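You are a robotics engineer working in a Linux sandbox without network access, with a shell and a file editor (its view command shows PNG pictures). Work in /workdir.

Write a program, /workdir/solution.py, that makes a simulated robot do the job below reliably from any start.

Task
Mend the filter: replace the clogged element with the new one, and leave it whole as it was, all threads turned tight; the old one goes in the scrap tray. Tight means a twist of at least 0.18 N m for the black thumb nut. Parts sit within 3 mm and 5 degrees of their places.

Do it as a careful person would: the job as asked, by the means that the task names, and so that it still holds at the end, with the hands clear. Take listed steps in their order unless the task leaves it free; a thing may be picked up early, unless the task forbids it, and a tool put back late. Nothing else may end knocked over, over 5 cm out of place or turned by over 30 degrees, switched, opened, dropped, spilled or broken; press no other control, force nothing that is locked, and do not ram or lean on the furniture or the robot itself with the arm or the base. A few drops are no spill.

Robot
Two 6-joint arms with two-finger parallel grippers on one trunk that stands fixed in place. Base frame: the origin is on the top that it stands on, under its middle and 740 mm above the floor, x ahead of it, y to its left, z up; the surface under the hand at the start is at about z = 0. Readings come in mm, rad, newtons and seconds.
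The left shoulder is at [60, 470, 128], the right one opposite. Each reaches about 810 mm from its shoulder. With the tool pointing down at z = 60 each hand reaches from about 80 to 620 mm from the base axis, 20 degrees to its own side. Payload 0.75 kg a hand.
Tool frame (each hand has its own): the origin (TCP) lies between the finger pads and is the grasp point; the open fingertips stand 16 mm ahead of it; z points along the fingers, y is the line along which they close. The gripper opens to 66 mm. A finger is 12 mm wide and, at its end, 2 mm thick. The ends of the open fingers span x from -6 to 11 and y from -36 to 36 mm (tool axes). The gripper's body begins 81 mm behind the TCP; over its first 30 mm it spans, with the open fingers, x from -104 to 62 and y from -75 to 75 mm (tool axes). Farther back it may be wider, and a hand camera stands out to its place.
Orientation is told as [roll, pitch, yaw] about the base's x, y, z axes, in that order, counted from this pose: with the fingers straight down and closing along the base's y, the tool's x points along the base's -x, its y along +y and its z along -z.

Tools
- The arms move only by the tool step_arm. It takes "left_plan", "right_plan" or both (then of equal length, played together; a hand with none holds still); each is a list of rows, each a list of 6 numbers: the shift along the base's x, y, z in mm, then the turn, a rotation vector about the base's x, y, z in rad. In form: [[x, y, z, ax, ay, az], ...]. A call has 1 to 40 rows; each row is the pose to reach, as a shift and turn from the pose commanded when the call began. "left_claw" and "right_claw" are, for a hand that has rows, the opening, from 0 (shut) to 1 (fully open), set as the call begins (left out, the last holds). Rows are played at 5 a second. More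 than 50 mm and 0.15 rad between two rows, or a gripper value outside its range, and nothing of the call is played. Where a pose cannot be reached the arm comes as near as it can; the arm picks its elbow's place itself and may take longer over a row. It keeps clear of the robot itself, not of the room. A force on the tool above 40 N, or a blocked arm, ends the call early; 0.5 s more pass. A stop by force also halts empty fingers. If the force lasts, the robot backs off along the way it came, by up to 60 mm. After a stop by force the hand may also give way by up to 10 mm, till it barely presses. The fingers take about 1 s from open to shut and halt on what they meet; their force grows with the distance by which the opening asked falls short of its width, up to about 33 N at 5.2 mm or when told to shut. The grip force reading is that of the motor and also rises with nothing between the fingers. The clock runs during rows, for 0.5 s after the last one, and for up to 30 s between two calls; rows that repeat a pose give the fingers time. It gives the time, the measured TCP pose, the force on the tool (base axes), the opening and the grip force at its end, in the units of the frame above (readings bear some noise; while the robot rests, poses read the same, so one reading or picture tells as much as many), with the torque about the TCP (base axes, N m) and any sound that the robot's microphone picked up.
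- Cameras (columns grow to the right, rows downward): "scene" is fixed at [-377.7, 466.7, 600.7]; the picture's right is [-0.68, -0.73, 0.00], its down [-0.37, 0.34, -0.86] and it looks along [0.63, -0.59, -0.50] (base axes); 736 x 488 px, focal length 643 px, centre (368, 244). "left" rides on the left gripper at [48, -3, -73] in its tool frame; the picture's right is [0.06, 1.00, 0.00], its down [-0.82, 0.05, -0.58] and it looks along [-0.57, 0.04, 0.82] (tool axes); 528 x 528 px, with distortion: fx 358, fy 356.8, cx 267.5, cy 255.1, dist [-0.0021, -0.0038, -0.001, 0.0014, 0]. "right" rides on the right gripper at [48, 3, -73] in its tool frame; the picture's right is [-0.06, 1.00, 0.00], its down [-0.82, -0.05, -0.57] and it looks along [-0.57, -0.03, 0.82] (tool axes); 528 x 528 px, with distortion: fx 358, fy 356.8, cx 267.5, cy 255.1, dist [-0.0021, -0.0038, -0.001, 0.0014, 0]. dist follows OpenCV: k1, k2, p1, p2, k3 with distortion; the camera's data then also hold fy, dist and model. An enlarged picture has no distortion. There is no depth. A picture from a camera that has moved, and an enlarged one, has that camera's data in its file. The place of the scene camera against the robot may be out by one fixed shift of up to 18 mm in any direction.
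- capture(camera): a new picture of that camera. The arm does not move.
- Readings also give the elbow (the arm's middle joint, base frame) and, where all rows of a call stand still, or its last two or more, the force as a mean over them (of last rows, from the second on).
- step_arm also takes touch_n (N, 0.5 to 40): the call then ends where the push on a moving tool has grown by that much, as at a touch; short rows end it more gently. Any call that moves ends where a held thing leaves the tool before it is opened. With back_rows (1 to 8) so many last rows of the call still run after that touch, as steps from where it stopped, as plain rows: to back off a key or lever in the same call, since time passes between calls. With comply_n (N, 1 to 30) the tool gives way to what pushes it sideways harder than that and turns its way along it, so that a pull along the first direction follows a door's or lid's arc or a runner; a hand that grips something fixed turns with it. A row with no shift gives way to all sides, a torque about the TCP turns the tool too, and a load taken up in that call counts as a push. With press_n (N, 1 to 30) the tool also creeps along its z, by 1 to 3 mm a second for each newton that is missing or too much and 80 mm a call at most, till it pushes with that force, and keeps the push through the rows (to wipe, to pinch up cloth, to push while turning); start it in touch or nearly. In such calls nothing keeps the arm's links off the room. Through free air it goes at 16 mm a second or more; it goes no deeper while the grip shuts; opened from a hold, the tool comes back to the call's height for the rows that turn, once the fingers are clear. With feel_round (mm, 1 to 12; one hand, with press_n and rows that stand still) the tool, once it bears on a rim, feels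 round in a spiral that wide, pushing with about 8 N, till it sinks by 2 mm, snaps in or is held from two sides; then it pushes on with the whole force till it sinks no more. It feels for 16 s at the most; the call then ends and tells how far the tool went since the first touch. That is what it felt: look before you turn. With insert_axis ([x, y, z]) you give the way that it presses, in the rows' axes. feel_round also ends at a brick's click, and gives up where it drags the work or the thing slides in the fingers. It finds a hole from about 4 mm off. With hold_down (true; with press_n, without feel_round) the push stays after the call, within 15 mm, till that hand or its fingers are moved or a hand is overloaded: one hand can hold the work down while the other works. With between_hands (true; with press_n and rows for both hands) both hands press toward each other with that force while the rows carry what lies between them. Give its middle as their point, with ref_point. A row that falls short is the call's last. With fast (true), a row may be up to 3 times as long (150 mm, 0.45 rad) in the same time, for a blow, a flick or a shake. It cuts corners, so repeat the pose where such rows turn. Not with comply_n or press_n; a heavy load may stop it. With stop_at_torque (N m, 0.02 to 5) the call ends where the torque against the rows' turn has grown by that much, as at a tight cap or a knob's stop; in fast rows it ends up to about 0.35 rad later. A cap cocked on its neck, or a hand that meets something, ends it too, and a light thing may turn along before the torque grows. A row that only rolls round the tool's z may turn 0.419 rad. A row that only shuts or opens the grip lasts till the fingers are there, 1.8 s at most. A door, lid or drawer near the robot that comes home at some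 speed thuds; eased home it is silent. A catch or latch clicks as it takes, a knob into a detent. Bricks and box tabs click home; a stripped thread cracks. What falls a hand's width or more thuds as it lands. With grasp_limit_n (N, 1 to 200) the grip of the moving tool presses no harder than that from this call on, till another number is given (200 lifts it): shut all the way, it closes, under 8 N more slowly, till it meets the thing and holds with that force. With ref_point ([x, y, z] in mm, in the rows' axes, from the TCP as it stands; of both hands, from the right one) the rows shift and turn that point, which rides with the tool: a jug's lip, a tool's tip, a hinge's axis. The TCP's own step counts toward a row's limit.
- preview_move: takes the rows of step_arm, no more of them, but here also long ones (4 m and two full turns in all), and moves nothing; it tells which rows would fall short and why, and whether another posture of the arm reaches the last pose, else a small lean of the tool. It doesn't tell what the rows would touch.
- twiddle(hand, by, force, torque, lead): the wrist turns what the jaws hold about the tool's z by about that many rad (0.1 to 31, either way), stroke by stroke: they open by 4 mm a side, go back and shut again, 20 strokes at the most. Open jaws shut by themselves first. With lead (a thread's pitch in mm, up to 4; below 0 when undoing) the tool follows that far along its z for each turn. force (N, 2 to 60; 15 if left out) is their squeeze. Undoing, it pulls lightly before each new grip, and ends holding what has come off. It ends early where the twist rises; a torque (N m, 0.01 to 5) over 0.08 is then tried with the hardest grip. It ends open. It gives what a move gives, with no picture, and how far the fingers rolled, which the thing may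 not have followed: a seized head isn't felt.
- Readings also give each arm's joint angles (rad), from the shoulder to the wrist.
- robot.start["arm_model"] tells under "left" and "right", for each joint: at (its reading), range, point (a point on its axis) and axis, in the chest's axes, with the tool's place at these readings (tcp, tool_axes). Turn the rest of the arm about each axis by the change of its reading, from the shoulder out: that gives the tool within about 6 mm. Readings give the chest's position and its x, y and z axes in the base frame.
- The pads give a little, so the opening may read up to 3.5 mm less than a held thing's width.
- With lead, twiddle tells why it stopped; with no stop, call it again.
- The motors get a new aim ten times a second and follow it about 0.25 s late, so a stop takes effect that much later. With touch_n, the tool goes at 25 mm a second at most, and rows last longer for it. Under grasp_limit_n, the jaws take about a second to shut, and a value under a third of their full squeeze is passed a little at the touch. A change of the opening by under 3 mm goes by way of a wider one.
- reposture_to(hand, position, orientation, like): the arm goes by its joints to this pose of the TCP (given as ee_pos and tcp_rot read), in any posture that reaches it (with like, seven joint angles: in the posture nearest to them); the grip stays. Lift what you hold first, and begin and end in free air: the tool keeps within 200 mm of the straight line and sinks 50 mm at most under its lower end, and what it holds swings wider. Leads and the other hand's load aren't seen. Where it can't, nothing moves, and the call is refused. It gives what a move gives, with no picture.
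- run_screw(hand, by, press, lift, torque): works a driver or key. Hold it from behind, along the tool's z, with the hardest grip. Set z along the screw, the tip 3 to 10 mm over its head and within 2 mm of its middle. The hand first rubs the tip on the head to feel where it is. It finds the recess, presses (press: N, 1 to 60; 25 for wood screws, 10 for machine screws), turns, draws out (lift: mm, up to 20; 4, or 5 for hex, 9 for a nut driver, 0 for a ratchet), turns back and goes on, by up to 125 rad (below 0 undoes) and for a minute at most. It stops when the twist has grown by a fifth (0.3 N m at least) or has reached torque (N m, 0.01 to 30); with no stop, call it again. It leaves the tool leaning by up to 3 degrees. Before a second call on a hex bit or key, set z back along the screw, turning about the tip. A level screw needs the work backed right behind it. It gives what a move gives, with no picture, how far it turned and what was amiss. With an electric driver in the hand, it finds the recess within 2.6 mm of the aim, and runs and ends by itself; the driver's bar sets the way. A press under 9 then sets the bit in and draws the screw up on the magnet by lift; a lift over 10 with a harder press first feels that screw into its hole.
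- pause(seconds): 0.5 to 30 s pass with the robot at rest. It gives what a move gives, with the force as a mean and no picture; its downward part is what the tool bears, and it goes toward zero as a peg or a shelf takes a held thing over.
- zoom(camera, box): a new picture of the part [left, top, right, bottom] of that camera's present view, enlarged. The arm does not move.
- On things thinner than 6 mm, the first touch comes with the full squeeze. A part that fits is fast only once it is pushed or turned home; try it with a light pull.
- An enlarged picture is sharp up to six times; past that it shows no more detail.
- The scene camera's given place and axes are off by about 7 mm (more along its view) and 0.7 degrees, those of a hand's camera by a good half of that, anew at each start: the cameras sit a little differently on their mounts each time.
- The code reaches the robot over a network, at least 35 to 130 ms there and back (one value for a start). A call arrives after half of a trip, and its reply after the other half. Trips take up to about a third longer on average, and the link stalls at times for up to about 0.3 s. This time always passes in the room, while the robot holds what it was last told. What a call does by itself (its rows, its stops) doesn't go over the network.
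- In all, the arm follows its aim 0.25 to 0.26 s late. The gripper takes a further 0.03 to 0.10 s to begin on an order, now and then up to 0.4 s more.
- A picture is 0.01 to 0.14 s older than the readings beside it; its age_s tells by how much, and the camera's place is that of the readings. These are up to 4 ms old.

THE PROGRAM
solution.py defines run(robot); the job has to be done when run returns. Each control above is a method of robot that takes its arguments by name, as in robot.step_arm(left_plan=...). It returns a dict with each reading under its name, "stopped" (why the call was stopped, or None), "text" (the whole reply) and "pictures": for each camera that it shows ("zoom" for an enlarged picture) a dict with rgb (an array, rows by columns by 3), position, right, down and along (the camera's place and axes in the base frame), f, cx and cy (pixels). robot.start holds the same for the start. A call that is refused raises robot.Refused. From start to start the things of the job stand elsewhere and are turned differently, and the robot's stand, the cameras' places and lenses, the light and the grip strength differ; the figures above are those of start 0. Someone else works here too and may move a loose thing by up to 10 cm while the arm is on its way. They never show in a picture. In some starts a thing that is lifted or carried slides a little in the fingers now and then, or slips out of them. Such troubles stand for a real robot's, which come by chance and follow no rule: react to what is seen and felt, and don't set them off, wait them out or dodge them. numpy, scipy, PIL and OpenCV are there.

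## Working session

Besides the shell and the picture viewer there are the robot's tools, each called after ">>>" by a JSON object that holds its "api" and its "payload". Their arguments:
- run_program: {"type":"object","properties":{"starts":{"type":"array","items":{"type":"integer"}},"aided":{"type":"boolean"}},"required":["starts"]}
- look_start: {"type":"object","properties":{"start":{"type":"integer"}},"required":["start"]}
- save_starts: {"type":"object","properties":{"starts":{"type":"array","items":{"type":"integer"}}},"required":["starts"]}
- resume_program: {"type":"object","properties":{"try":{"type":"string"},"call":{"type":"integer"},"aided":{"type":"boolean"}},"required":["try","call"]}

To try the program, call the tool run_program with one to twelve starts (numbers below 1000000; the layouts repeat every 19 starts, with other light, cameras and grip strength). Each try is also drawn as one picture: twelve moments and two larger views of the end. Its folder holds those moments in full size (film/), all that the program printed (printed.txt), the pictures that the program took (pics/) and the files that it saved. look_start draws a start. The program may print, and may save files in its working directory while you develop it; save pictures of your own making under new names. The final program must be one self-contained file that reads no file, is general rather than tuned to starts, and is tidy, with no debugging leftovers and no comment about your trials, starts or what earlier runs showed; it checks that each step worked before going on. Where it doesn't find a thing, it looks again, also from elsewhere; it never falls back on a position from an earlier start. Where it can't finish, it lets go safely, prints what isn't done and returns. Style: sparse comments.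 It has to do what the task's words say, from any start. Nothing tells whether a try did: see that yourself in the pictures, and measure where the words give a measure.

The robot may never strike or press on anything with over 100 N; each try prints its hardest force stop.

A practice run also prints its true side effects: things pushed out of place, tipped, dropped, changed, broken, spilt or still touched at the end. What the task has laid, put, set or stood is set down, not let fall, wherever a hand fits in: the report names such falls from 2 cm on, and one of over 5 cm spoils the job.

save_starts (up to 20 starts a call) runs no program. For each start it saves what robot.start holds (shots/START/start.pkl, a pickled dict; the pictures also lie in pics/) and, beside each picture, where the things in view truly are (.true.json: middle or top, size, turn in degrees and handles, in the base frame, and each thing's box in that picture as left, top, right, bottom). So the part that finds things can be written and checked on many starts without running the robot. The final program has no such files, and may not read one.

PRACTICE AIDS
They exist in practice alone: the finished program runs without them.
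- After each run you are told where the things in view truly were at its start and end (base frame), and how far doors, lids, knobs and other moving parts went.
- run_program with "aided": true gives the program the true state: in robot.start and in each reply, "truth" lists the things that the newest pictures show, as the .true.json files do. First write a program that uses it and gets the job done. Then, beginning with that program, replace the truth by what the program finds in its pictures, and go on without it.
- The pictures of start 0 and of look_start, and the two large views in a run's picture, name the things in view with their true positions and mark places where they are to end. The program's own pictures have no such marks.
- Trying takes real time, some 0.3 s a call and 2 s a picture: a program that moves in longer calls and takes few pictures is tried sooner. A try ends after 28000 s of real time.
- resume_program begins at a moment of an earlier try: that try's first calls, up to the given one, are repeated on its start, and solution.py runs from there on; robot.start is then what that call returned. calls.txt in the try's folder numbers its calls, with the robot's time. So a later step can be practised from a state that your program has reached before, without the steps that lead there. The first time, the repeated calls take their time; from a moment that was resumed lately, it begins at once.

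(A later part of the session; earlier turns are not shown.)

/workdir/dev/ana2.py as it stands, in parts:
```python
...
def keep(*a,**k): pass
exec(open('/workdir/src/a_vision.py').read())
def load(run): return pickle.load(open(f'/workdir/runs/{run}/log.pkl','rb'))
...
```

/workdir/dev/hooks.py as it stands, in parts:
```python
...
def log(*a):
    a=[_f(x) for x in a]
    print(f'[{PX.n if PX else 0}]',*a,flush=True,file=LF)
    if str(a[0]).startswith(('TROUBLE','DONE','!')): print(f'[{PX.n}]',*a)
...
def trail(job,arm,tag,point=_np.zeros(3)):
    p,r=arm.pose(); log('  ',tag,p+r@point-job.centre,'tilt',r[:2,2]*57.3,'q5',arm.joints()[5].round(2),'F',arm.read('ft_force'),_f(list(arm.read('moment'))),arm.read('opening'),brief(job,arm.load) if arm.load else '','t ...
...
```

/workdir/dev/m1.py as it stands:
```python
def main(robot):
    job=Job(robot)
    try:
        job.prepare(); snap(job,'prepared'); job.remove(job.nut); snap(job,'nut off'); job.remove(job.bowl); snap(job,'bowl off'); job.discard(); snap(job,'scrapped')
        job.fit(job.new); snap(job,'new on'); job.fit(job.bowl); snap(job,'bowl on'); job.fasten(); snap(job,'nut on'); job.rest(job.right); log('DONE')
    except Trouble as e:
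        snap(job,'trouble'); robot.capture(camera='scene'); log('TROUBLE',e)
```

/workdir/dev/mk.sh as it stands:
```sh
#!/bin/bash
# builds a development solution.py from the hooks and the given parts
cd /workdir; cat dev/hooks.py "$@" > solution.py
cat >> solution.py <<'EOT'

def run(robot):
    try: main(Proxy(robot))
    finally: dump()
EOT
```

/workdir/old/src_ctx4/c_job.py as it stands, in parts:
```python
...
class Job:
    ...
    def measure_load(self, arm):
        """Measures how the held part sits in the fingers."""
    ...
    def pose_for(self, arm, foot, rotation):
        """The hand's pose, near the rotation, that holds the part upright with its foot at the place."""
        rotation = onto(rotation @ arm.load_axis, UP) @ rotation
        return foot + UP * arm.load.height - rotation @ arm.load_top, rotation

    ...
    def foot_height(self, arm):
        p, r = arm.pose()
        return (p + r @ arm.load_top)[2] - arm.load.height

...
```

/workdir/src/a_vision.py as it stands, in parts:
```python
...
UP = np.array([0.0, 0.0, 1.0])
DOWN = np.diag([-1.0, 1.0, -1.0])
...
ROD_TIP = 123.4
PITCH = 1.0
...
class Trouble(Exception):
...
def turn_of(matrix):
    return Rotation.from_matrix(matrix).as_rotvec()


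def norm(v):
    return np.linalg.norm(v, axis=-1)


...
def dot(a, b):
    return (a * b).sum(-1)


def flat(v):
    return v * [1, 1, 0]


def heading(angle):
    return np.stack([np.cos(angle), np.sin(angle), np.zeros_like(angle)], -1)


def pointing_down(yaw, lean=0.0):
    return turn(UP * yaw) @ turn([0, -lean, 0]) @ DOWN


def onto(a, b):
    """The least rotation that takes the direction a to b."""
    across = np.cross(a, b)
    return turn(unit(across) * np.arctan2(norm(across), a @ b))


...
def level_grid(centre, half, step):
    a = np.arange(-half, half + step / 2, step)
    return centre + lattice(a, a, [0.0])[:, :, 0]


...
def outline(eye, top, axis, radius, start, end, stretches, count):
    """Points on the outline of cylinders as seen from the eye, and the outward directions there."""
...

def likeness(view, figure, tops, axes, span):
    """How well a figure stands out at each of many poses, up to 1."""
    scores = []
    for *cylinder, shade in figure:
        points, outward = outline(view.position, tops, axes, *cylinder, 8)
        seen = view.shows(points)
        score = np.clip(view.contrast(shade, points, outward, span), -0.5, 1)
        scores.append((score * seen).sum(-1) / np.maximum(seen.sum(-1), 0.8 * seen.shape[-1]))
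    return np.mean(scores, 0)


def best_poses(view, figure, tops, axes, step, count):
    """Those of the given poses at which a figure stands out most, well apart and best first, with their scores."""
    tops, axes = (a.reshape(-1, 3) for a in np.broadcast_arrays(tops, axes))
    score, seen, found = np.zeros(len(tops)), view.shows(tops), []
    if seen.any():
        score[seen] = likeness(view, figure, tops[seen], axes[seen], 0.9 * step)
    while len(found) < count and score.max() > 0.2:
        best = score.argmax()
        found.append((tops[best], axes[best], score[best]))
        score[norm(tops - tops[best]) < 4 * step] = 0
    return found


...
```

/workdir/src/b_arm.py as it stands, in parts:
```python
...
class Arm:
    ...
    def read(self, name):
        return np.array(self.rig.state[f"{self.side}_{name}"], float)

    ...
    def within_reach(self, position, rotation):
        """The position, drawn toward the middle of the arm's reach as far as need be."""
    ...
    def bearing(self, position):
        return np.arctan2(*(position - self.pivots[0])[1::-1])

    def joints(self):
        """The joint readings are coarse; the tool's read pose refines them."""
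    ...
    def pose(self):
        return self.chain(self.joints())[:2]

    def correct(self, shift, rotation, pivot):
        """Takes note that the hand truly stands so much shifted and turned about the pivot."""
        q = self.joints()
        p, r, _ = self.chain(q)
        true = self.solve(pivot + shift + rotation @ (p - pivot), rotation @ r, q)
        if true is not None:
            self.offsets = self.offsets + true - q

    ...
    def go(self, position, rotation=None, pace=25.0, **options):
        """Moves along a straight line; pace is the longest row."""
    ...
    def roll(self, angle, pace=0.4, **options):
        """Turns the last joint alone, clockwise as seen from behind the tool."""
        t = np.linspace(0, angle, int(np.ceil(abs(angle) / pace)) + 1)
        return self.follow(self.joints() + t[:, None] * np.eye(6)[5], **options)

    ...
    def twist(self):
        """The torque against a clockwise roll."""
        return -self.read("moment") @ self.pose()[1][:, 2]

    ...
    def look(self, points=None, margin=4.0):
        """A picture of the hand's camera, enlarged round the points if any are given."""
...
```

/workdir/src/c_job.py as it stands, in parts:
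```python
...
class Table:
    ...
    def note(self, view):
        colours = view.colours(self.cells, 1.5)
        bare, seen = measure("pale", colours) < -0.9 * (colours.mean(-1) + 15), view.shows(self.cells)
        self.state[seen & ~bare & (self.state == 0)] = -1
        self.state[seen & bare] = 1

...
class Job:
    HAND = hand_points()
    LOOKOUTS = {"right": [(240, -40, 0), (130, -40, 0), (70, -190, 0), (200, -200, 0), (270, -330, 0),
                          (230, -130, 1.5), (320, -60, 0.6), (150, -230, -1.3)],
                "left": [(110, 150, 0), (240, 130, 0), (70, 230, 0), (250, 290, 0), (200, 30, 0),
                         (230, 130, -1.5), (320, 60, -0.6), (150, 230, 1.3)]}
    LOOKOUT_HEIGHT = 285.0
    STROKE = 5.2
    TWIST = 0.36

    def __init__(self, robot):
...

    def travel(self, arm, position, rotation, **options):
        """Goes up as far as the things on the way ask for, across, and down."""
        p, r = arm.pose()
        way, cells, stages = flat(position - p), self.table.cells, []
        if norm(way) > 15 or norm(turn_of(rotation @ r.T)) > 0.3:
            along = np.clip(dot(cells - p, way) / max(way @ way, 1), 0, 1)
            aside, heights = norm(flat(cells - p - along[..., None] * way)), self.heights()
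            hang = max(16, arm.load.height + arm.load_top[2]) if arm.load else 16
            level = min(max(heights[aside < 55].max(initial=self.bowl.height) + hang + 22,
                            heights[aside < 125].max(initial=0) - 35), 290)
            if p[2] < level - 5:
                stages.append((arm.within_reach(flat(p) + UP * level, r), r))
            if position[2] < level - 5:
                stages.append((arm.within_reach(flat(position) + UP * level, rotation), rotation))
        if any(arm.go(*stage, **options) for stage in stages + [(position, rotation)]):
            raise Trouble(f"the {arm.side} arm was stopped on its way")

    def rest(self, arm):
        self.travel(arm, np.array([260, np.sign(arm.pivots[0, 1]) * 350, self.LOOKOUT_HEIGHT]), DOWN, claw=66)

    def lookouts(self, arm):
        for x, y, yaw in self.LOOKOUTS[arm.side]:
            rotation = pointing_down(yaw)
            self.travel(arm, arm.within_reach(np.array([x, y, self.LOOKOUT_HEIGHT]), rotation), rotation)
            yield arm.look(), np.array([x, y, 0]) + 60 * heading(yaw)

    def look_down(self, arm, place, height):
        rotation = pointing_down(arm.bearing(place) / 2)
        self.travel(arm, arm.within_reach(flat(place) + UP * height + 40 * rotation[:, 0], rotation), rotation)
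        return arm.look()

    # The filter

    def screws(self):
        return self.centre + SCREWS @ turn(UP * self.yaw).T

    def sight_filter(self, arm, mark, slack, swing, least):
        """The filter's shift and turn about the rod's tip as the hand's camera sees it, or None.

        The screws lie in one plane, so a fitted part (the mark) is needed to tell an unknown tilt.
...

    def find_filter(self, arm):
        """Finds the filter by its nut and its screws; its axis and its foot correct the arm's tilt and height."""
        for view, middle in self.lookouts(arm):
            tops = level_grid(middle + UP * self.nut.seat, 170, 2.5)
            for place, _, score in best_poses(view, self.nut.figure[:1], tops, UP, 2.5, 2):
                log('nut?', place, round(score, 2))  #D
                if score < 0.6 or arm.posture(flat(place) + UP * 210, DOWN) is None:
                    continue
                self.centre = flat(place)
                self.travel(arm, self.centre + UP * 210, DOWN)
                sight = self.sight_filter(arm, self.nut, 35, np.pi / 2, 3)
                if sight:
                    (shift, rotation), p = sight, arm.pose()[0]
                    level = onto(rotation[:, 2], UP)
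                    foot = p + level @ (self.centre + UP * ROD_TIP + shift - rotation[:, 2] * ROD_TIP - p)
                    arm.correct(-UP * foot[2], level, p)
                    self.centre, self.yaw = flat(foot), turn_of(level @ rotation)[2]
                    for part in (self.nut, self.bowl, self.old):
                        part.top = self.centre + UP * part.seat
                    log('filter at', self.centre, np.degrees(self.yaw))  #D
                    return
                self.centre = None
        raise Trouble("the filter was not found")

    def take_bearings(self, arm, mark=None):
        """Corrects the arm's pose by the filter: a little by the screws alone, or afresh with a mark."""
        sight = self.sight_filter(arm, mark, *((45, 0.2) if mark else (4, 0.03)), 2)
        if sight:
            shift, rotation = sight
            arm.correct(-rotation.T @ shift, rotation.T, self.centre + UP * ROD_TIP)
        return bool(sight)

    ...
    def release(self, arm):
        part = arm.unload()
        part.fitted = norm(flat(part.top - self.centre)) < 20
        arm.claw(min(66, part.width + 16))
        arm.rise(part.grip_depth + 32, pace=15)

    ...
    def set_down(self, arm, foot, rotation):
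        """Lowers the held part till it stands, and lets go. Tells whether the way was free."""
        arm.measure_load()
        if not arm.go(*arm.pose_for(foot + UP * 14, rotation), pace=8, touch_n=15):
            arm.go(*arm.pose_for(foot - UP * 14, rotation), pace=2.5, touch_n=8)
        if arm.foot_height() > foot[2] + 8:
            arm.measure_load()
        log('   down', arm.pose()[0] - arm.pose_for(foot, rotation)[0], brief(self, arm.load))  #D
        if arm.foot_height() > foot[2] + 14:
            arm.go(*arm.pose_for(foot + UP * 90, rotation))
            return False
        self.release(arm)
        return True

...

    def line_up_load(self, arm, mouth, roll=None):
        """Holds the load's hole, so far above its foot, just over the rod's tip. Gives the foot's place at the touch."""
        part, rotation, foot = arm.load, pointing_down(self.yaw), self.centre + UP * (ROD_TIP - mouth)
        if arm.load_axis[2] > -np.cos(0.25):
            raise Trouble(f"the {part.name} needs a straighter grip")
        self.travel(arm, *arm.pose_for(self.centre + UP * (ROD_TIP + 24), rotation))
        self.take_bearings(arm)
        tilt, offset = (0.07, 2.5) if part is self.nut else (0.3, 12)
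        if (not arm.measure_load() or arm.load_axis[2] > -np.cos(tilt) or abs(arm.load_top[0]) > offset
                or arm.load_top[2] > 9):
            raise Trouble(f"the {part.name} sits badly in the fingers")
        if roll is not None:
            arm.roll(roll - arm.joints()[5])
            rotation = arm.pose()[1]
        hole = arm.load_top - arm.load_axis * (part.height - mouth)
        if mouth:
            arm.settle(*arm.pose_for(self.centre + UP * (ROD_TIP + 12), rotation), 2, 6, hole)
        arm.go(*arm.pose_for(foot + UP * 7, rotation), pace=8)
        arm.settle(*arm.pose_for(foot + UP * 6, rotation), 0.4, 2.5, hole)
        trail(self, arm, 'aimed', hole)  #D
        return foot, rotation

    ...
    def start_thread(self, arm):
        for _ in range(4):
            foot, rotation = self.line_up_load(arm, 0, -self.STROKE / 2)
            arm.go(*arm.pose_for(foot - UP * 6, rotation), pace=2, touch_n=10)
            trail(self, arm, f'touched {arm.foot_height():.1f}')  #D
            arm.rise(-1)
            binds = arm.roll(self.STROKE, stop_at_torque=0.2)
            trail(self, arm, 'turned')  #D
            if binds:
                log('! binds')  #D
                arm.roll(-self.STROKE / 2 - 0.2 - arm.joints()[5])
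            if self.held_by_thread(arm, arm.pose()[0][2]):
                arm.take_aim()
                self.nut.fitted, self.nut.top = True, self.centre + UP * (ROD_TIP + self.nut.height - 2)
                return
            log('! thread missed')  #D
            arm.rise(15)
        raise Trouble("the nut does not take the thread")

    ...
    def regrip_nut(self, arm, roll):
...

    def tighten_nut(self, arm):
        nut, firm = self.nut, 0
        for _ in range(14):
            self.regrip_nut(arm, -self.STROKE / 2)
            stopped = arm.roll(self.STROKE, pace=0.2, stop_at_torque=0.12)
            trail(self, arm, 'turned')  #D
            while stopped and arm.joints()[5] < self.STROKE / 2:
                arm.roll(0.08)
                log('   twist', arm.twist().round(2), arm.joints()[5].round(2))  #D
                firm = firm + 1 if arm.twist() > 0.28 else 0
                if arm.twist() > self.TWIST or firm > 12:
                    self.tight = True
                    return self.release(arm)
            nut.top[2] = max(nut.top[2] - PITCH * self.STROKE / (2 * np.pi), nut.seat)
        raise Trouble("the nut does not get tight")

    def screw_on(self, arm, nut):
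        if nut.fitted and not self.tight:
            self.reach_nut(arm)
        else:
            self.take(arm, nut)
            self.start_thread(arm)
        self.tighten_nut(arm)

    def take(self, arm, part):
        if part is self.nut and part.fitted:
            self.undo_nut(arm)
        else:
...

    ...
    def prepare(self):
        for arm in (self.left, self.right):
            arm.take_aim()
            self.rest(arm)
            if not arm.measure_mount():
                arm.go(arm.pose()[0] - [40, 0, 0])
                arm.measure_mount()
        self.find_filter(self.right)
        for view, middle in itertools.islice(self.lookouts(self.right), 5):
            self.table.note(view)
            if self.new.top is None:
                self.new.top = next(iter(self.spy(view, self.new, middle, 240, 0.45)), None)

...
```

```bash
cd /workdir; python - <<'EOF'
s=open('src/a_vision.py').read()
s=s.replace('''def likeness(view, figure, tops, axes, span):''','''def likeness(view, figure, tops, axes, span, count=8):''').replace("points, outward = outline(view.position, tops, axes, *cylinder, 8)","points, outward = outline(view.position, tops, axes, *cylinder, count)")
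s=s.replace('''        score[seen] = likeness(view, figure, tops[seen], axes[seen], 0.9 * step)
''','''        score[seen] = likeness(view, figure, tops[seen], axes[seen], *((0.6, 16) if step <= 1 else (0.9 * step, 8)))
''').replace("score[norm(tops - tops[best]) < 4 * step] = 0","score[norm(tops - tops[best]) + 40 * norm(axes - axes[best]) < 4 * step] = 0")
open('src/a_vision.py','w').write(s)

s=open('src/c_job.py').read()
s=s.replace('"right": [(240, -40, 0), (130, -40, 0), (70, -190, 0)','"right": [(130, -40, 0), (240, -40, 0), (70, -190, 0)')
a=s.index('    def travel('); b=s.index('    def rest(')
s=s[:a]+'''    def safe_level(self, arm, start, end):
        """The height at which the hand and its load clear the things between two places."""
        way, cells = flat(end - start), self.table.cells
        along = np.clip(dot(cells - start, way) / max(way @ way, 1), 0, 1)
        aside, heights = norm(flat(cells - start - along[..., None] * way)), self.heights()
        hang = max(16, arm.load.height + arm.load_top[2]) if arm.load else 16
        return min(max(heights[aside < 55].max(initial=self.bowl.height) + hang + 22,
                       heights[aside < 125].max(initial=0) - 35), 300)

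    def travel(self, arm, position, rotation, **options):
        """Goes up as far as the things on the way ask for, across, and down."""
        (p, r), stages = arm.pose(), []
        if norm(flat(position - p)) > 15 or norm(turn_of(rotation @ r.T)) > 0.3:
            level = self.safe_level(arm, p, position)
            if p[2] < level - 5:
                stages.append((arm.within_reach(flat(p) + UP * level, r), r))
            if position[2] < level - 5:
                stages.append((arm.within_reach(flat(position) + UP * level, rotation), rotation))
        if any(arm.go(*stage, **options) for stage in stages + [(position, rotation)]):
            raise Trouble(f"the {arm.side} arm was stopped on its way")

'''+s[b:]
a=s.index('    def lookouts('); b=s.index('    # The filter')
s=s[:a]+'''    def lookouts(self, arm):
        """Pictures of the table from on high, each with the place that lies in its middle."""
        for x, y, yaw in self.LOOKOUTS[arm.side]:
            rotation = pointing_down(yaw)
            self.travel(arm, arm.within_reach(np.array([x, y, self.LOOKOUT_HEIGHT]), rotation), rotation)
            view = arm.look()
            if arm.offsets.any() and not arm.load:
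                self.table.note(view)
            yield view, np.array([x, y, 0]) + 60 * heading(yaw)

    def look_down(self, arm, place, height):
        rotation = pointing_down(arm.bearing(place) / 2)
        place = flat(place) + 40 * rotation[:, 0]
        self.travel(arm, arm.within_reach(place + UP * max(height, self.safe_level(arm, place, place)), rotation), rotation)
        return arm.look()

'''+s[b:]
a=s.index('    def find_filter('); b=s.index('    def take_bearings(')
s=s[:a]+'''    def fix_filter(self, arm, height):
        """Measures the filter from above; its axis and its foot correct the arm's tilt and height."""
        self.travel(arm, arm.within_reach(self.centre + UP * height, DOWN), DOWN)
        sight = self.sight_filter(arm, self.nut, 35, np.pi / 2, 3)
        if sight:
            (shift, rotation), p = sight, arm.pose()[0]
            level = onto(rotation[:, 2], UP)
            foot = p + level @ (self.centre + UP * ROD_TIP + shift - rotation[:, 2] * ROD_TIP - p)
            arm.correct(-UP * foot[2], level, p)
            self.centre, self.yaw = flat(foot), self.yaw + turn_of(level @ rotation)[2]
            log('filter at', self.centre, np.degrees(self.yaw))  #D
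        return bool(sight)

    def find_filter(self, arm):
        """Looks for the nut, and for the screws round it before coming nearer."""
        for view, middle in self.lookouts(arm):
            tops = level_grid(middle + UP * self.nut.seat, 170, 2.5)
            for place, _, score in best_poses(view, self.nut.figure[:1], tops, UP, 2.5, 2):
                log('nut?', place, round(score, 2))  #D
                self.centre, self.yaw = flat(place), 0.0
                if score > 0.8 and self.fix_filter(arm, self.LOOKOUT_HEIGHT):
                    any(self.fix_filter(arm, height) for height in (210, 190, 230))
                    for part in (self.nut, self.bowl, self.old):
                        part.top = self.centre + UP * part.seat
                    return
        raise Trouble("the filter was not found")

'''+s[b:]
s=s.replace('''            self.table.note(view)
            if self.new.top is None:''','''            if self.new.top is None:''')
s=s.replace('''        if not arm.go(*arm.pose_for(foot + UP * 14, rotation), pace=8, touch_n=15):
            arm.go(*arm.pose_for(foot - UP * 14, rotation), pace=2.5, touch_n=8)
        if arm.foot_height() > foot[2] + 8:
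            arm.measure_load()
''','''        arm.go(*arm.pose_for(foot + UP * 14, rotation), pace=8, touch_n=15)
        for _ in range(2):
            arm.go(*arm.pose_for(foot - UP * 14, rotation), pace=2.5, touch_n=8)
            if arm.foot_height() < foot[2] + 5:
                break
            arm.measure_load()
''')
s=s.replace('''        if arm.load_axis[2] > -np.cos(0.25):
            raise Trouble(f"the {part.name} needs a straighter grip")
''','''        self.check_grip(arm)
''').replace('''        tilt, offset = (0.07, 2.5) if part is self.nut else (0.3, 12)
        if (not arm.measure_load() or arm.load_axis[2] > -np.cos(tilt) or abs(arm.load_top[0]) > offset
                or arm.load_top[2] > 9):
            raise Trouble(f"the {part.name} sits badly in the fingers")
''','''        if not arm.measure_load():
            raise Trouble(f"the {part.name} is not seen clearly in the fingers")
        self.check_grip(arm)
''').replace('''    def line_up_load(''','''    def check_grip(self, arm):
        tilt, offset = (0.07, 2.5) if arm.load is self.nut else (0.26, 12)
        if arm.load_axis[2] > -np.cos(tilt) or abs(arm.load_top[0]) > offset or arm.load_top[2] > 9:
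            raise Trouble(f"the {arm.load.name} needs a better grip")

    def line_up_load(''')
s=s.replace('''            arm.go(*arm.pose_for(foot - UP * 6, rotation), pace=2, touch_n=10)
            trail(self, arm, f'touched {arm.foot_height():.1f}')  #D
''','''            for _ in range(2):
                if arm.foot_height() > ROD_TIP + 2.5:
                    arm.go(*arm.pose_for(foot - UP * 6, rotation), pace=2, touch_n=10)
                    trail(self, arm, f'touched {arm.foot_height():.1f}')  #D
''')
open('src/c_job.py','w').write(s)
EOF
grep -h "touched\|aimed" runs/026*/log.txt | grep -B1 touched | grep -v "^--" | awk '/aimed/{a=$5} /touched/{print a, $3}' | tr '\n' ';'; echo; grep -h " down " runs/026*/log.txt | awk '{print $5}' | tr -d ']' | sort -n | tr '\n' ' '; grep -h "pinpoint thumb nut" runs/026*/log.txt | awk '{z=$7+0; if(z>100) print z}' | sort -n | tr '\n' ' '
```

```text
127.9] 123.1;128.2] 123.6;130.2] 129.7;127.5] 123.0;129.0] 125.3;129.0] 124.5;127.6] 127.2;130.1] 122.9;129.2] 123.5;128.8] 123.3;127.4] 123.8;128.0] 123.3;127.4] 122.9;
-2.0 -1.0 -0.9 -0.8 -0.8 -0.7 -0.6 -0.4 -0.1 0.2 0.2 0.3 0.4 0.5 0.5 0.5 0.5 0.6 0.7 0.7 0.7 0.8 0.8 0.9 1.0 1.1 1.1 1.2 1.6 1.7 1.7 1.9 2.0 2.1 2.2 2.3 2.5 4.2 131.6 132.6 132.6 132.6 132.8 132.8 132.8 132.8 132.9 132.9 132.9 133 133 133 133.1 133.1 133.1 133.2 135.7 135.7 135.9 136 136 136.3 
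```

```bash
cd /workdir; python - <<'EOF'
s=open('src/c_job.py').read()
a=s.index('    def tighten_nut('); b=s.index('    def screw_on(')
s=s[:a]+'''    def turn_home(self, arm):
        """One stroke on the nut; where it resists, goes on by small steps. Tells whether it is tight."""
        self.regrip_nut(arm, -self.STROKE / 2)
        stopped, firm = arm.roll(self.STROKE, pace=0.2, stop_at_torque=0.12), 0
        trail(self, arm, 'turned')  #D
        while stopped and arm.joints()[5] < self.STROKE / 2:
            arm.roll(0.08)
            log('   twist', arm.twist().round(2), arm.joints()[5].round(2))  #D
            firm = firm + 1 if arm.twist() > 0.8 * self.TWIST else 0
            if arm.twist() > self.TWIST or firm > 12:
                return True
        return False

    def tighten_nut(self, arm):
        nut = self.nut
        for _ in range(14):
            if self.turn_home(arm):
                self.tight = nut.top[2] < nut.seat + 3
                self.release(arm)
                if self.tight:
                    return
                self.take(arm, nut)
                break
            nut.top[2] = max(nut.top[2] - PITCH * self.STROKE / (2 * np.pi), nut.seat)
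        raise Trouble("the nut does not run home")

'''+s[b:]
open('src/c_job.py','w').write(s)
EOF
dev/mk.sh src/a_vision.py src/b_arm.py src/c_job.py dev/m1.py; python -c "import ast;ast.parse(open('solution.py').read())"; for d in runs/026*; do awk '/stage bowl on/{f=1} f&&/gripped/{n++} END{printf n" "}' $d/log.txt; done
```

```text
7 7 7 7 7 7 7 7 7 7 7 7 
```

>>> {"api": "run_program", "payload": {"starts": [61,62,64,65,67,68,70,71,73,74,76,82], "aided": true}}

```text
start 61: the program ran to its end; ended at 567 s after 302 calls; force stops 1, the hardest at 40 N; side effects: none; picture: runs/027_start61/film.png
truly, at the start (base frame, mm): element middle [78.0, -103.0, 28.0], turned 148.0 degrees; clear filter bowl middle [155.0, -10.0, 80.0], turned -90.0 degrees; black thumb nut middle [155.0, -10.0, 126.0], turned -90.0 degrees; clogged element middle [155.0, -10.0, 79.0], turned -90.0 degrees; scrap tray top [223.0, 170.0, 4.0], turned -81.0 degrees; filter leaflet middle [374.0, -148.0, 133.0], turned -91.0 degrees; scrap tray middle [223.0, 170.0, 18.0], turned -81.0 degrees
truly, at the end (base frame, mm): element middle [155.0, -11.0, 79.0], turned -77.0 degrees; clear filter bowl middle [155.0, -10.0, 80.0], turned -90.0 degrees; black thumb nut middle [155.0, -10.0, 125.0], turned 108.0 degrees; clogged element middle [223.0, 168.0, 32.0], turned -60.0 degrees; scrap tray top [223.0, 168.0, 4.0], turned -81.0 degrees; filter leaflet middle [374.0, -148.0, 133.0], turned -91.0 degrees; scrap tray middle [223.0, 168.0, 18.0], turned -81.0 degrees
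[302] DONE

start 62: the program ran to its end; ended at 548 s after 305 calls; force stops 0; side effects: none; picture: runs/027_start62/film.png
truly, at the start (base frame, mm): element middle [150.0, -251.0, 28.0], turned -115.0 degrees; clear filter bowl middle [155.0, -110.0, 80.0], turned -90.0 degrees; black thumb nut middle [155.0, -110.0, 126.0], turned -90.0 degrees; clogged element middle [155.0, -110.0, 79.0], turned -90.0 degrees; scrap tray top [295.0, 54.0, 4.0], turned -119.0 degrees; medium yellow-capped cup middle [333.0, 525.0, 84.0], turned 95.0 degrees; small yellow-capped cup middle [361.0, 460.0, 79.0], turned 169.0 degrees; large blue-capped cup middle [357.0, 590.0, 88.0], turned -50.0 degrees; large yellow-capped cup middle [329.0, 660.0, 88.0], turned -53.0 degrees; filter leaflet middle [469.0, -272.0, 133.0], turned -89.0 degrees; medium yellow-capped cup middle [359.0, 725.0, 84.0], turned 58.0 degrees
truly, at the end (base frame, mm): element middle [156.0, -110.0, 79.0], turned -115.0 degrees; clear filter bowl middle [155.0, -110.0, 80.0], turned -47.0 degrees; black thumb nut middle [155.0, -110.0, 125.0], turned 15.0 degrees; clogged element middle [291.0, 47.0, 32.0], turned -76.0 degrees; scrap tray top [297.0, 51.0, 4.0], turned -119.0 degrees; small yellow-capped cup middle [361.0, 460.0, 79.0], turned 169.0 degrees; medium yellow-capped cup middle [333.0, 525.0, 84.0], turned 95.0 degrees; filter leaflet middle [469.0, -272.0, 133.0], turned -89.0 degrees; scrap tray middle [297.0, 51.0, 18.0], turned -119.0 degrees
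[196] ! trouble the bowl is no longer in its place T[ 199 -231   36] tilt 0 yaw -78.0
Looking again: the bowl is no longer in its place.
[305] DONE

start 64: the program ran to its end; ended at 342 s after 181 calls; force stops 0; side effects: vf element is still touched; picture: runs/027_start64/film.png
truly, at the start (base frame, mm): element middle [129.0, -159.0, 28.0], turned 80.0 degrees; clear filter bowl middle [155.0, -60.0, 80.0], turned -90.0 degrees; black thumb nut middle [155.0, -60.0, 126.0], turned -90.0 degrees; clogged element middle [155.0, -60.0, 79.0], turned -90.0 degrees; scrap tray top [116.0, 133.0, 4.0], turned -90.0 degrees; filter leaflet middle [469.0, -97.0, 133.0], turned -106.0 degrees; scrap tray middle [116.0, 133.0, 18.0], turned -90.0 degrees
truly, at the end (base frame, mm): element middle [129.0, -161.0, 51.0], turned 81.0 degrees; clear filter bowl middle [209.0, -249.0, 36.0], turned -90.0 degrees; black thumb nut middle [254.0, -154.0, 10.0], turned -107.0 degrees; clogged element middle [124.0, 129.0, 32.0], turned -90.0 degrees; scrap tray top [116.0, 133.0, 4.0], turned -90.0 degrees; small yellow-capped cup middle [361.0, 510.0, 79.0], turned 169.0 degrees; scrap tray middle [116.0, 133.0, 18.0], turned -90.0 degrees; medium yellow-capped cup middle [333.0, 575.0, 84.0], turned 95.0 degrees; filter leaflet middle [469.0, -97.0, 133.0], turned -106.0 degrees
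[180] ! trouble a pose is out of the right arm's reach T[ 129 -162   50] tilt 0 yaw 81.0
Looking again: a pose is out of the right arm's reach.
[180] ! trouble a pose is out of the right arm's reach T[ 129 -162   50] tilt 0 yaw 81.0
Looking again: a pose is out of the right arm's reach.
[180] ! trouble a pose is out of the right arm's reach T[ 129 -162   50] tilt 0 yaw 81.0
Looking again: a pose is out of the right arm's reach.
[180] ! trouble a pose is out of the right arm's reach T[ 129 -162   50] tilt 0 yaw 81.0
Looking again: a pose is out of the right arm's reach.
[180] ! trouble a pose is out of the right arm's reach T[ 129 -162   50] tilt 0 yaw 81.0
Looking again: a pose is out of the right arm's reach.
[180] ! trouble a pose is out of the right arm's reach T[ 129 -162   50] tilt 0 yaw 81.0
Looking again: a pose is out of the right arm's reach.
[180] ! trouble a pose is out of the right arm's reach T[ 129 -162   50] tilt 0 yaw 81.0
Looking again: a pose is out of the right arm's reach.
[181] TROUBLE the new element did not get to its place

start 65: the program ran to its end; ended at 540 s after 299 calls; force stops 1, the hardest at 44 N; side effects: none; picture: runs/027_start65/film.png
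truly, at the start (base frame, mm): element middle [230.0, -185.0, 28.0], turned -32.0 degrees; clear filter bowl middle [205.0, -10.0, 80.0], turned -90.0 degrees; black thumb nut middle [205.0, -10.0, 126.0], turned -90.0 degrees; clogged element middle [205.0, -10.0, 79.0], turned -90.0 degrees; scrap tray top [274.0, 211.0, 4.0], turned -77.0 degrees; scrap tray middle [274.0, 211.0, 18.0], turned -77.0 degrees; filter leaflet middle [493.0, 46.0, 133.0], turned -90.0 degrees
truly, at the end (base frame, mm): element middle [205.0, -10.0, 79.0], turned -32.0 degrees; clear filter bowl middle [205.0, -9.0, 80.0], turned -91.0 degrees; black thumb nut middle [205.0, -10.0, 125.0], turned -7.0 degrees; clogged element middle [277.0, 208.0, 32.0], turned -75.0 degrees; scrap tray top [275.0, 211.0, 4.0], turned -77.0 degrees; scrap tray middle [275.0, 211.0, 18.0], turned -77.0 degrees; filter leaflet middle [493.0, 46.0, 133.0], turned -90.0 degrees
[299] DONE

start 67: the program ran to its end; ended at 595 s after 322 calls; force stops 0; side effects: none; picture: runs/027_start67/film.png
truly, at the start (base frame, mm): element middle [88.0, -216.0, 28.0], turned -130.0 degrees; clear filter bowl middle [205.0, -10.0, 80.0], turned -90.0 degrees; black thumb nut middle [205.0, -10.0, 126.0], turned -90.0 degrees; clogged element middle [205.0, -10.0, 79.0], turned -90.0 degrees; scrap tray top [92.0, 180.0, 4.0], turned -79.0 degrees; filter leaflet middle [472.0, -160.0, 133.0], turned -82.0 degrees; scrap tray middle [92.0, 180.0, 18.0], turned -79.0 degrees
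truly, at the end (base frame, mm): element middle [205.0, -10.0, 79.0], turned -159.0 degrees; clear filter bowl middle [205.0, -9.0, 80.0], turned -119.0 degrees; black thumb nut middle [205.0, -10.0, 125.0], turned 79.0 degrees; clogged element middle [96.0, 182.0, 32.0], turned -105.0 degrees; scrap tray top [92.0, 179.0, 4.0], turned -79.0 degrees; filter leaflet middle [472.0, -160.0, 133.0], turned -82.0 degrees; scrap tray middle [92.0, 179.0, 18.0], turned -79.0 degrees
[201] ! trouble the bowl is no longer in its place T[104 -57  36] tilt 0 yaw -90.0
Looking again: the bowl is no longer in its place.
[322] DONE

start 68: the program ran to its end; ended at 60 s after 39 calls; force stops 0; side effects: none; picture: runs/027_start68/film.png
truly, at the start (base frame, mm): element middle [190.0, -194.0, 28.0], turned -127.0 degrees; clear filter bowl middle [255.0, -110.0, 80.0], turned -90.0 degrees; black thumb nut middle [255.0, -110.0, 126.0], turned -90.0 degrees; clogged element middle [255.0, -110.0, 79.0], turned -90.0 degrees; medium yellow-capped cup middle [433.0, 525.0, 84.0], turned 95.0 degrees; small yellow-capped cup middle [461.0, 460.0, 79.0], turned 169.0 degrees; large blue-capped cup middle [457.0, 590.0, 88.0], turned -50.0 degrees; large yellow-capped cup middle [429.0, 660.0, 88.0], turned -53.0 degrees; filter leaflet middle [585.0, -146.0, 133.0], turned -106.0 degrees; scrap tray middle [290.0, 87.0, 18.0], turned -69.0 degrees
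truly, at the end (base frame, mm): element middle [190.0, -194.0, 28.0], turned -127.0 degrees; clear filter bowl middle [254.0, -109.0, 80.0], turned -125.0 degrees; black thumb nut middle [255.0, -110.0, 126.0], turned 174.0 degrees; clogged element middle [255.0, -110.0, 79.0], turned -90.0 degrees; scrap tray middle [290.0, 87.0, 18.0], turned -69.0 degrees; small yellow-capped cup middle [461.0, 460.0, 79.0], turned 169.0 degrees; medium yellow-capped cup middle [433.0, 525.0, 84.0], turned 95.0 degrees; filter leaflet middle [585.0, -146.0, 133.0], turned -106.0 degrees; large blue-capped cup middle [457.0, 590.0, 88.0], turned -50.0 degrees; large yellow-capped cup middle [429.0, 660.0, 88.0], turned -53.0 degrees
[36] ! trouble row 1 steps farther than a row can; nothing moved T[ 255 -110  126] tilt 0 yaw 174.0
Looking again: row 1 steps farther than a row can; nothing moved.
[37] ! trouble a pose is out of the right arm's reach T[ 255 -110  126] tilt 0 yaw 174.0
Looking again: a pose is out of the right arm's reach.
[37] ! trouble a pose is out of the right arm's reach T[ 255 -110  126] tilt 0 yaw 174.0
Looking again: a pose is out of the right arm's reach.
[37] ! trouble a pose is out of the right arm's reach T[ 255 -110  126] tilt 0 yaw 174.0
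Looking again: a pose is out of the right arm's reach.
[37] ! trouble a pose is out of the right arm's reach T[ 255 -110  126] tilt 0 yaw 174.0
Looking again: a pose is out of the right arm's reach.
[37] ! trouble a pose is out of the right arm's reach T[ 255 -110  126] tilt 0 yaw 174.0
Looking again: a pose is out of the right arm's reach.
[37] ! trouble a pose is out of the right arm's reach T[ 255 -110  126] tilt 0 yaw 174.0
Looking again: a pose is out of the right arm's reach.
[38] TROUBLE the thumb nut did not get to its place

start 70: the program ran to its end; ended at 552 s after 305 calls; force stops 0; side effects: none; picture: runs/027_start70/film.png
truly, at the start (base frame, mm): element middle [224.0, -284.0, 28.0], turned -67.0 degrees; clear filter bowl middle [205.0, -60.0, 80.0], turned -90.0 degrees; black thumb nut middle [205.0, -60.0, 126.0], turned -90.0 degrees; clogged element middle [205.0, -60.0, 79.0], turned -90.0 degrees; scrap tray top [222.0, 147.0, 4.0], turned -85.0 degrees; filter leaflet middle [476.0, -199.0, 133.0], turned -89.0 degrees; scrap tray middle [222.0, 147.0, 18.0], turned -85.0 degrees
truly, at the end (base frame, mm): element middle [204.0, -61.0, 79.0], turned -68.0 degrees; clear filter bowl middle [205.0, -60.0, 80.0], turned -90.0 degrees; black thumb nut middle [205.0, -60.0, 125.0], turned 93.0 degrees; clogged element middle [225.0, 143.0, 32.0], turned -75.0 degrees; scrap tray top [223.0, 144.0, 4.0], turned -85.0 degrees; filter leaflet middle [476.0, -199.0, 133.0], turned -89.0 degrees; scrap tray middle [223.0, 144.0, 18.0], turned -85.0 degrees
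[168] ! trouble the new element is no longer in its place T[ 173 -349   28] tilt 0 yaw -68.0
Looking again: the new element is no longer in its place.
[305] DONE

start 71: the program ran to its end; ended at 565 s after 311 calls; force stops 0; side effects: none; picture: runs/027_start71/film.png
truly, at the start (base frame, mm): element middle [176.0, -206.0, 28.0], turned 66.0 degrees; clear filter bowl middle [155.0, -10.0, 80.0], turned -90.0 degrees; black thumb nut middle [155.0, -10.0, 126.0], turned -90.0 degrees; clogged element middle [155.0, -10.0, 79.0], turned -90.0 degrees; scrap tray top [100.0, 205.0, 4.0], turned -106.0 degrees; filter leaflet middle [448.0, -87.0, 133.0], turned -71.0 degrees; scrap tray middle [100.0, 205.0, 18.0], turned -106.0 degrees
truly, at the end (base frame, mm): element middle [156.0, -10.0, 79.0], turned 65.0 degrees; clear filter bowl middle [155.0, -10.0, 80.0], turned -89.0 degrees; black thumb nut middle [155.0, -10.0, 125.0], turned 112.0 degrees; clogged element middle [100.0, 199.0, 32.0], turned -105.0 degrees; scrap tray top [101.0, 203.0, 4.0], turned -106.0 degrees; scrap tray middle [101.0, 203.0, 18.0], turned -106.0 degrees; filter leaflet middle [448.0, -87.0, 133.0], turned -71.0 degrees
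[194] ! trouble the bowl is no longer in its place T[ 215 -244   36] tilt 0 yaw -90.0
Looking again: the bowl is no longer in its place.
[311] DONE

start 73: the program ran to its end; ended at 542 s after 289 calls; force stops 0; side effects: none; picture: runs/027_start73/film.png
truly, at the start (base frame, mm): element middle [316.0, -290.0, 28.0], turned -47.0 degrees; clear filter bowl middle [255.0, -10.0, 80.0], turned -90.0 degrees; black thumb nut middle [255.0, -10.0, 126.0], turned -90.0 degrees; clogged element middle [255.0, -10.0, 79.0], turned -90.0 degrees; scrap tray top [274.0, 223.0, 4.0], turned -121.0 degrees; filter leaflet middle [505.0, 67.0, 133.0], turned -88.0 degrees; scrap tray middle [274.0, 223.0, 18.0], turned -121.0 degrees
truly, at the end (base frame, mm): element middle [255.0, -9.0, 79.0], turned -47.0 degrees; clear filter bowl middle [255.0, -10.0, 80.0], turned -90.0 degrees; black thumb nut middle [255.0, -10.0, 125.0], turned -173.0 degrees; clogged element middle [281.0, 225.0, 32.0], turned -60.0 degrees; scrap tray top [274.0, 222.0, 4.0], turned -121.0 degrees; scrap tray middle [274.0, 222.0, 18.0], turned -121.0 degrees; filter leaflet middle [505.0, 67.0, 133.0], turned -88.0 degrees
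[289] DONE

start 74: the program ran to its end; ended at 561 s after 308 calls; force stops 2, the hardest at 50 N; side effects: none; picture: runs/027_start74/film.png
truly, at the start (base frame, mm): element middle [169.0, -256.0, 28.0], turned 32.0 degrees; clear filter bowl middle [205.0, -10.0, 80.0], turned -90.0 degrees; black thumb nut middle [205.0, -10.0, 126.0], turned -90.0 degrees; clogged element middle [205.0, -10.0, 79.0], turned -90.0 degrees; scrap tray top [103.0, 213.0, 4.0], turned -87.0 degrees; filter leaflet middle [492.0, 58.0, 133.0], turned -97.0 degrees; scrap tray middle [103.0, 213.0, 18.0], turned -87.0 degrees
truly, at the end (base frame, mm): element middle [205.0, -9.0, 79.0], turned 32.0 degrees; clear filter bowl middle [205.0, -11.0, 80.0], turned -90.0 degrees; black thumb nut middle [205.0, -10.0, 125.0], turned 13.0 degrees; clogged element middle [109.0, 214.0, 32.0], turned -120.0 degrees; scrap tray top [103.0, 213.0, 4.0], turned -87.0 degrees; small yellow-capped cup middle [411.0, 560.0, 79.0], turned 169.0 degrees; scrap tray middle [103.0, 213.0, 18.0], turned -87.0 degrees; medium yellow-capped cup middle [383.0, 625.0, 84.0], turned 95.0 degrees; large blue-capped cup middle [407.0, 690.0, 88.0], turned -50.0 degrees; filter leaflet middle [492.0, 58.0, 133.0], turned -97.0 degrees
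[41] ! trouble the grip missed the thumb nut T[205 -10 126] tilt 0 yaw -90.0
Looking again: the grip missed the thumb nut.
[308] DONE

start 76: the program ran to its end; ended at 589 s after 311 calls; force stops 0; side effects: none; picture: runs/027_start76/film.png
truly, at the start (base frame, mm): element middle [258.0, -204.0, 28.0], turned 82.0 degrees; clear filter bowl middle [205.0, -10.0, 80.0], turned -90.0 degrees; black thumb nut middle [205.0, -10.0, 126.0], turned -90.0 degrees; clogged element middle [205.0, -10.0, 79.0], turned -90.0 degrees; scrap tray top [161.0, 153.0, 4.0], turned -62.0 degrees; filter leaflet middle [457.0, -102.0, 133.0], turned -79.0 degrees; scrap tray middle [161.0, 153.0, 18.0], turned -62.0 degrees
truly, at the end (base frame, mm): element middle [206.0, -10.0, 79.0], turned 74.0 degrees; clear filter bowl middle [204.0, -11.0, 80.0], turned -78.0 degrees; black thumb nut middle [205.0, -10.0, 125.0], turned 54.0 degrees; clogged element middle [163.0, 151.0, 32.0], turned -105.0 degrees; scrap tray top [161.0, 153.0, 4.0], turned -62.0 degrees; scrap tray middle [161.0, 153.0, 18.0], turned -62.0 degrees; filter leaflet middle [457.0, -102.0, 133.0], turned -79.0 degrees
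[175] ! trouble the new element is no longer in its place T[ 297 -163   28] tilt 0 yaw 89.0
Looking again: the new element is no longer in its place.
[311] DONE

start 82: the program ran to its end; ended at 599 s after 317 calls; force stops 0; side effects: none; picture: runs/027_start82/film.png
truly, at the start (base frame, mm): element middle [70.0, -129.0, 28.0], turned -120.0 degrees; clear filter bowl middle [105.0, -10.0, 80.0], turned -90.0 degrees; black thumb nut middle [105.0, -10.0, 126.0], turned -90.0 degrees; clogged element middle [105.0, -10.0, 79.0], turned -90.0 degrees; scrap tray top [137.0, 131.0, 4.0], turned -107.0 degrees; filter leaflet middle [458.0, -15.0, 133.0], turned -98.0 degrees; scrap tray middle [137.0, 131.0, 18.0], turned -107.0 degrees
truly, at the end (base frame, mm): element middle [105.0, -11.0, 79.0], turned -118.0 degrees; clear filter bowl middle [105.0, -10.0, 80.0], turned -90.0 degrees; black thumb nut middle [105.0, -10.0, 125.0], turned 95.0 degrees; clogged element middle [135.0, 129.0, 32.0], turned -165.0 degrees; scrap tray top [138.0, 130.0, 4.0], turned -107.0 degrees; small yellow-capped cup middle [311.0, 560.0, 79.0], turned 169.0 degrees; scrap tray middle [138.0, 130.0, 18.0], turned -107.0 degrees; large blue-capped cup middle [307.0, 690.0, 88.0], turned -50.0 degrees; filter leaflet middle [458.0, -15.0, 133.0], turned -98.0 degrees
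[165] ! trouble the new element is no longer in its place T[ 145 -150   28] tilt 0 yaw -117.0
Looking again: the new element is no longer in its place.
[317] DONE
```

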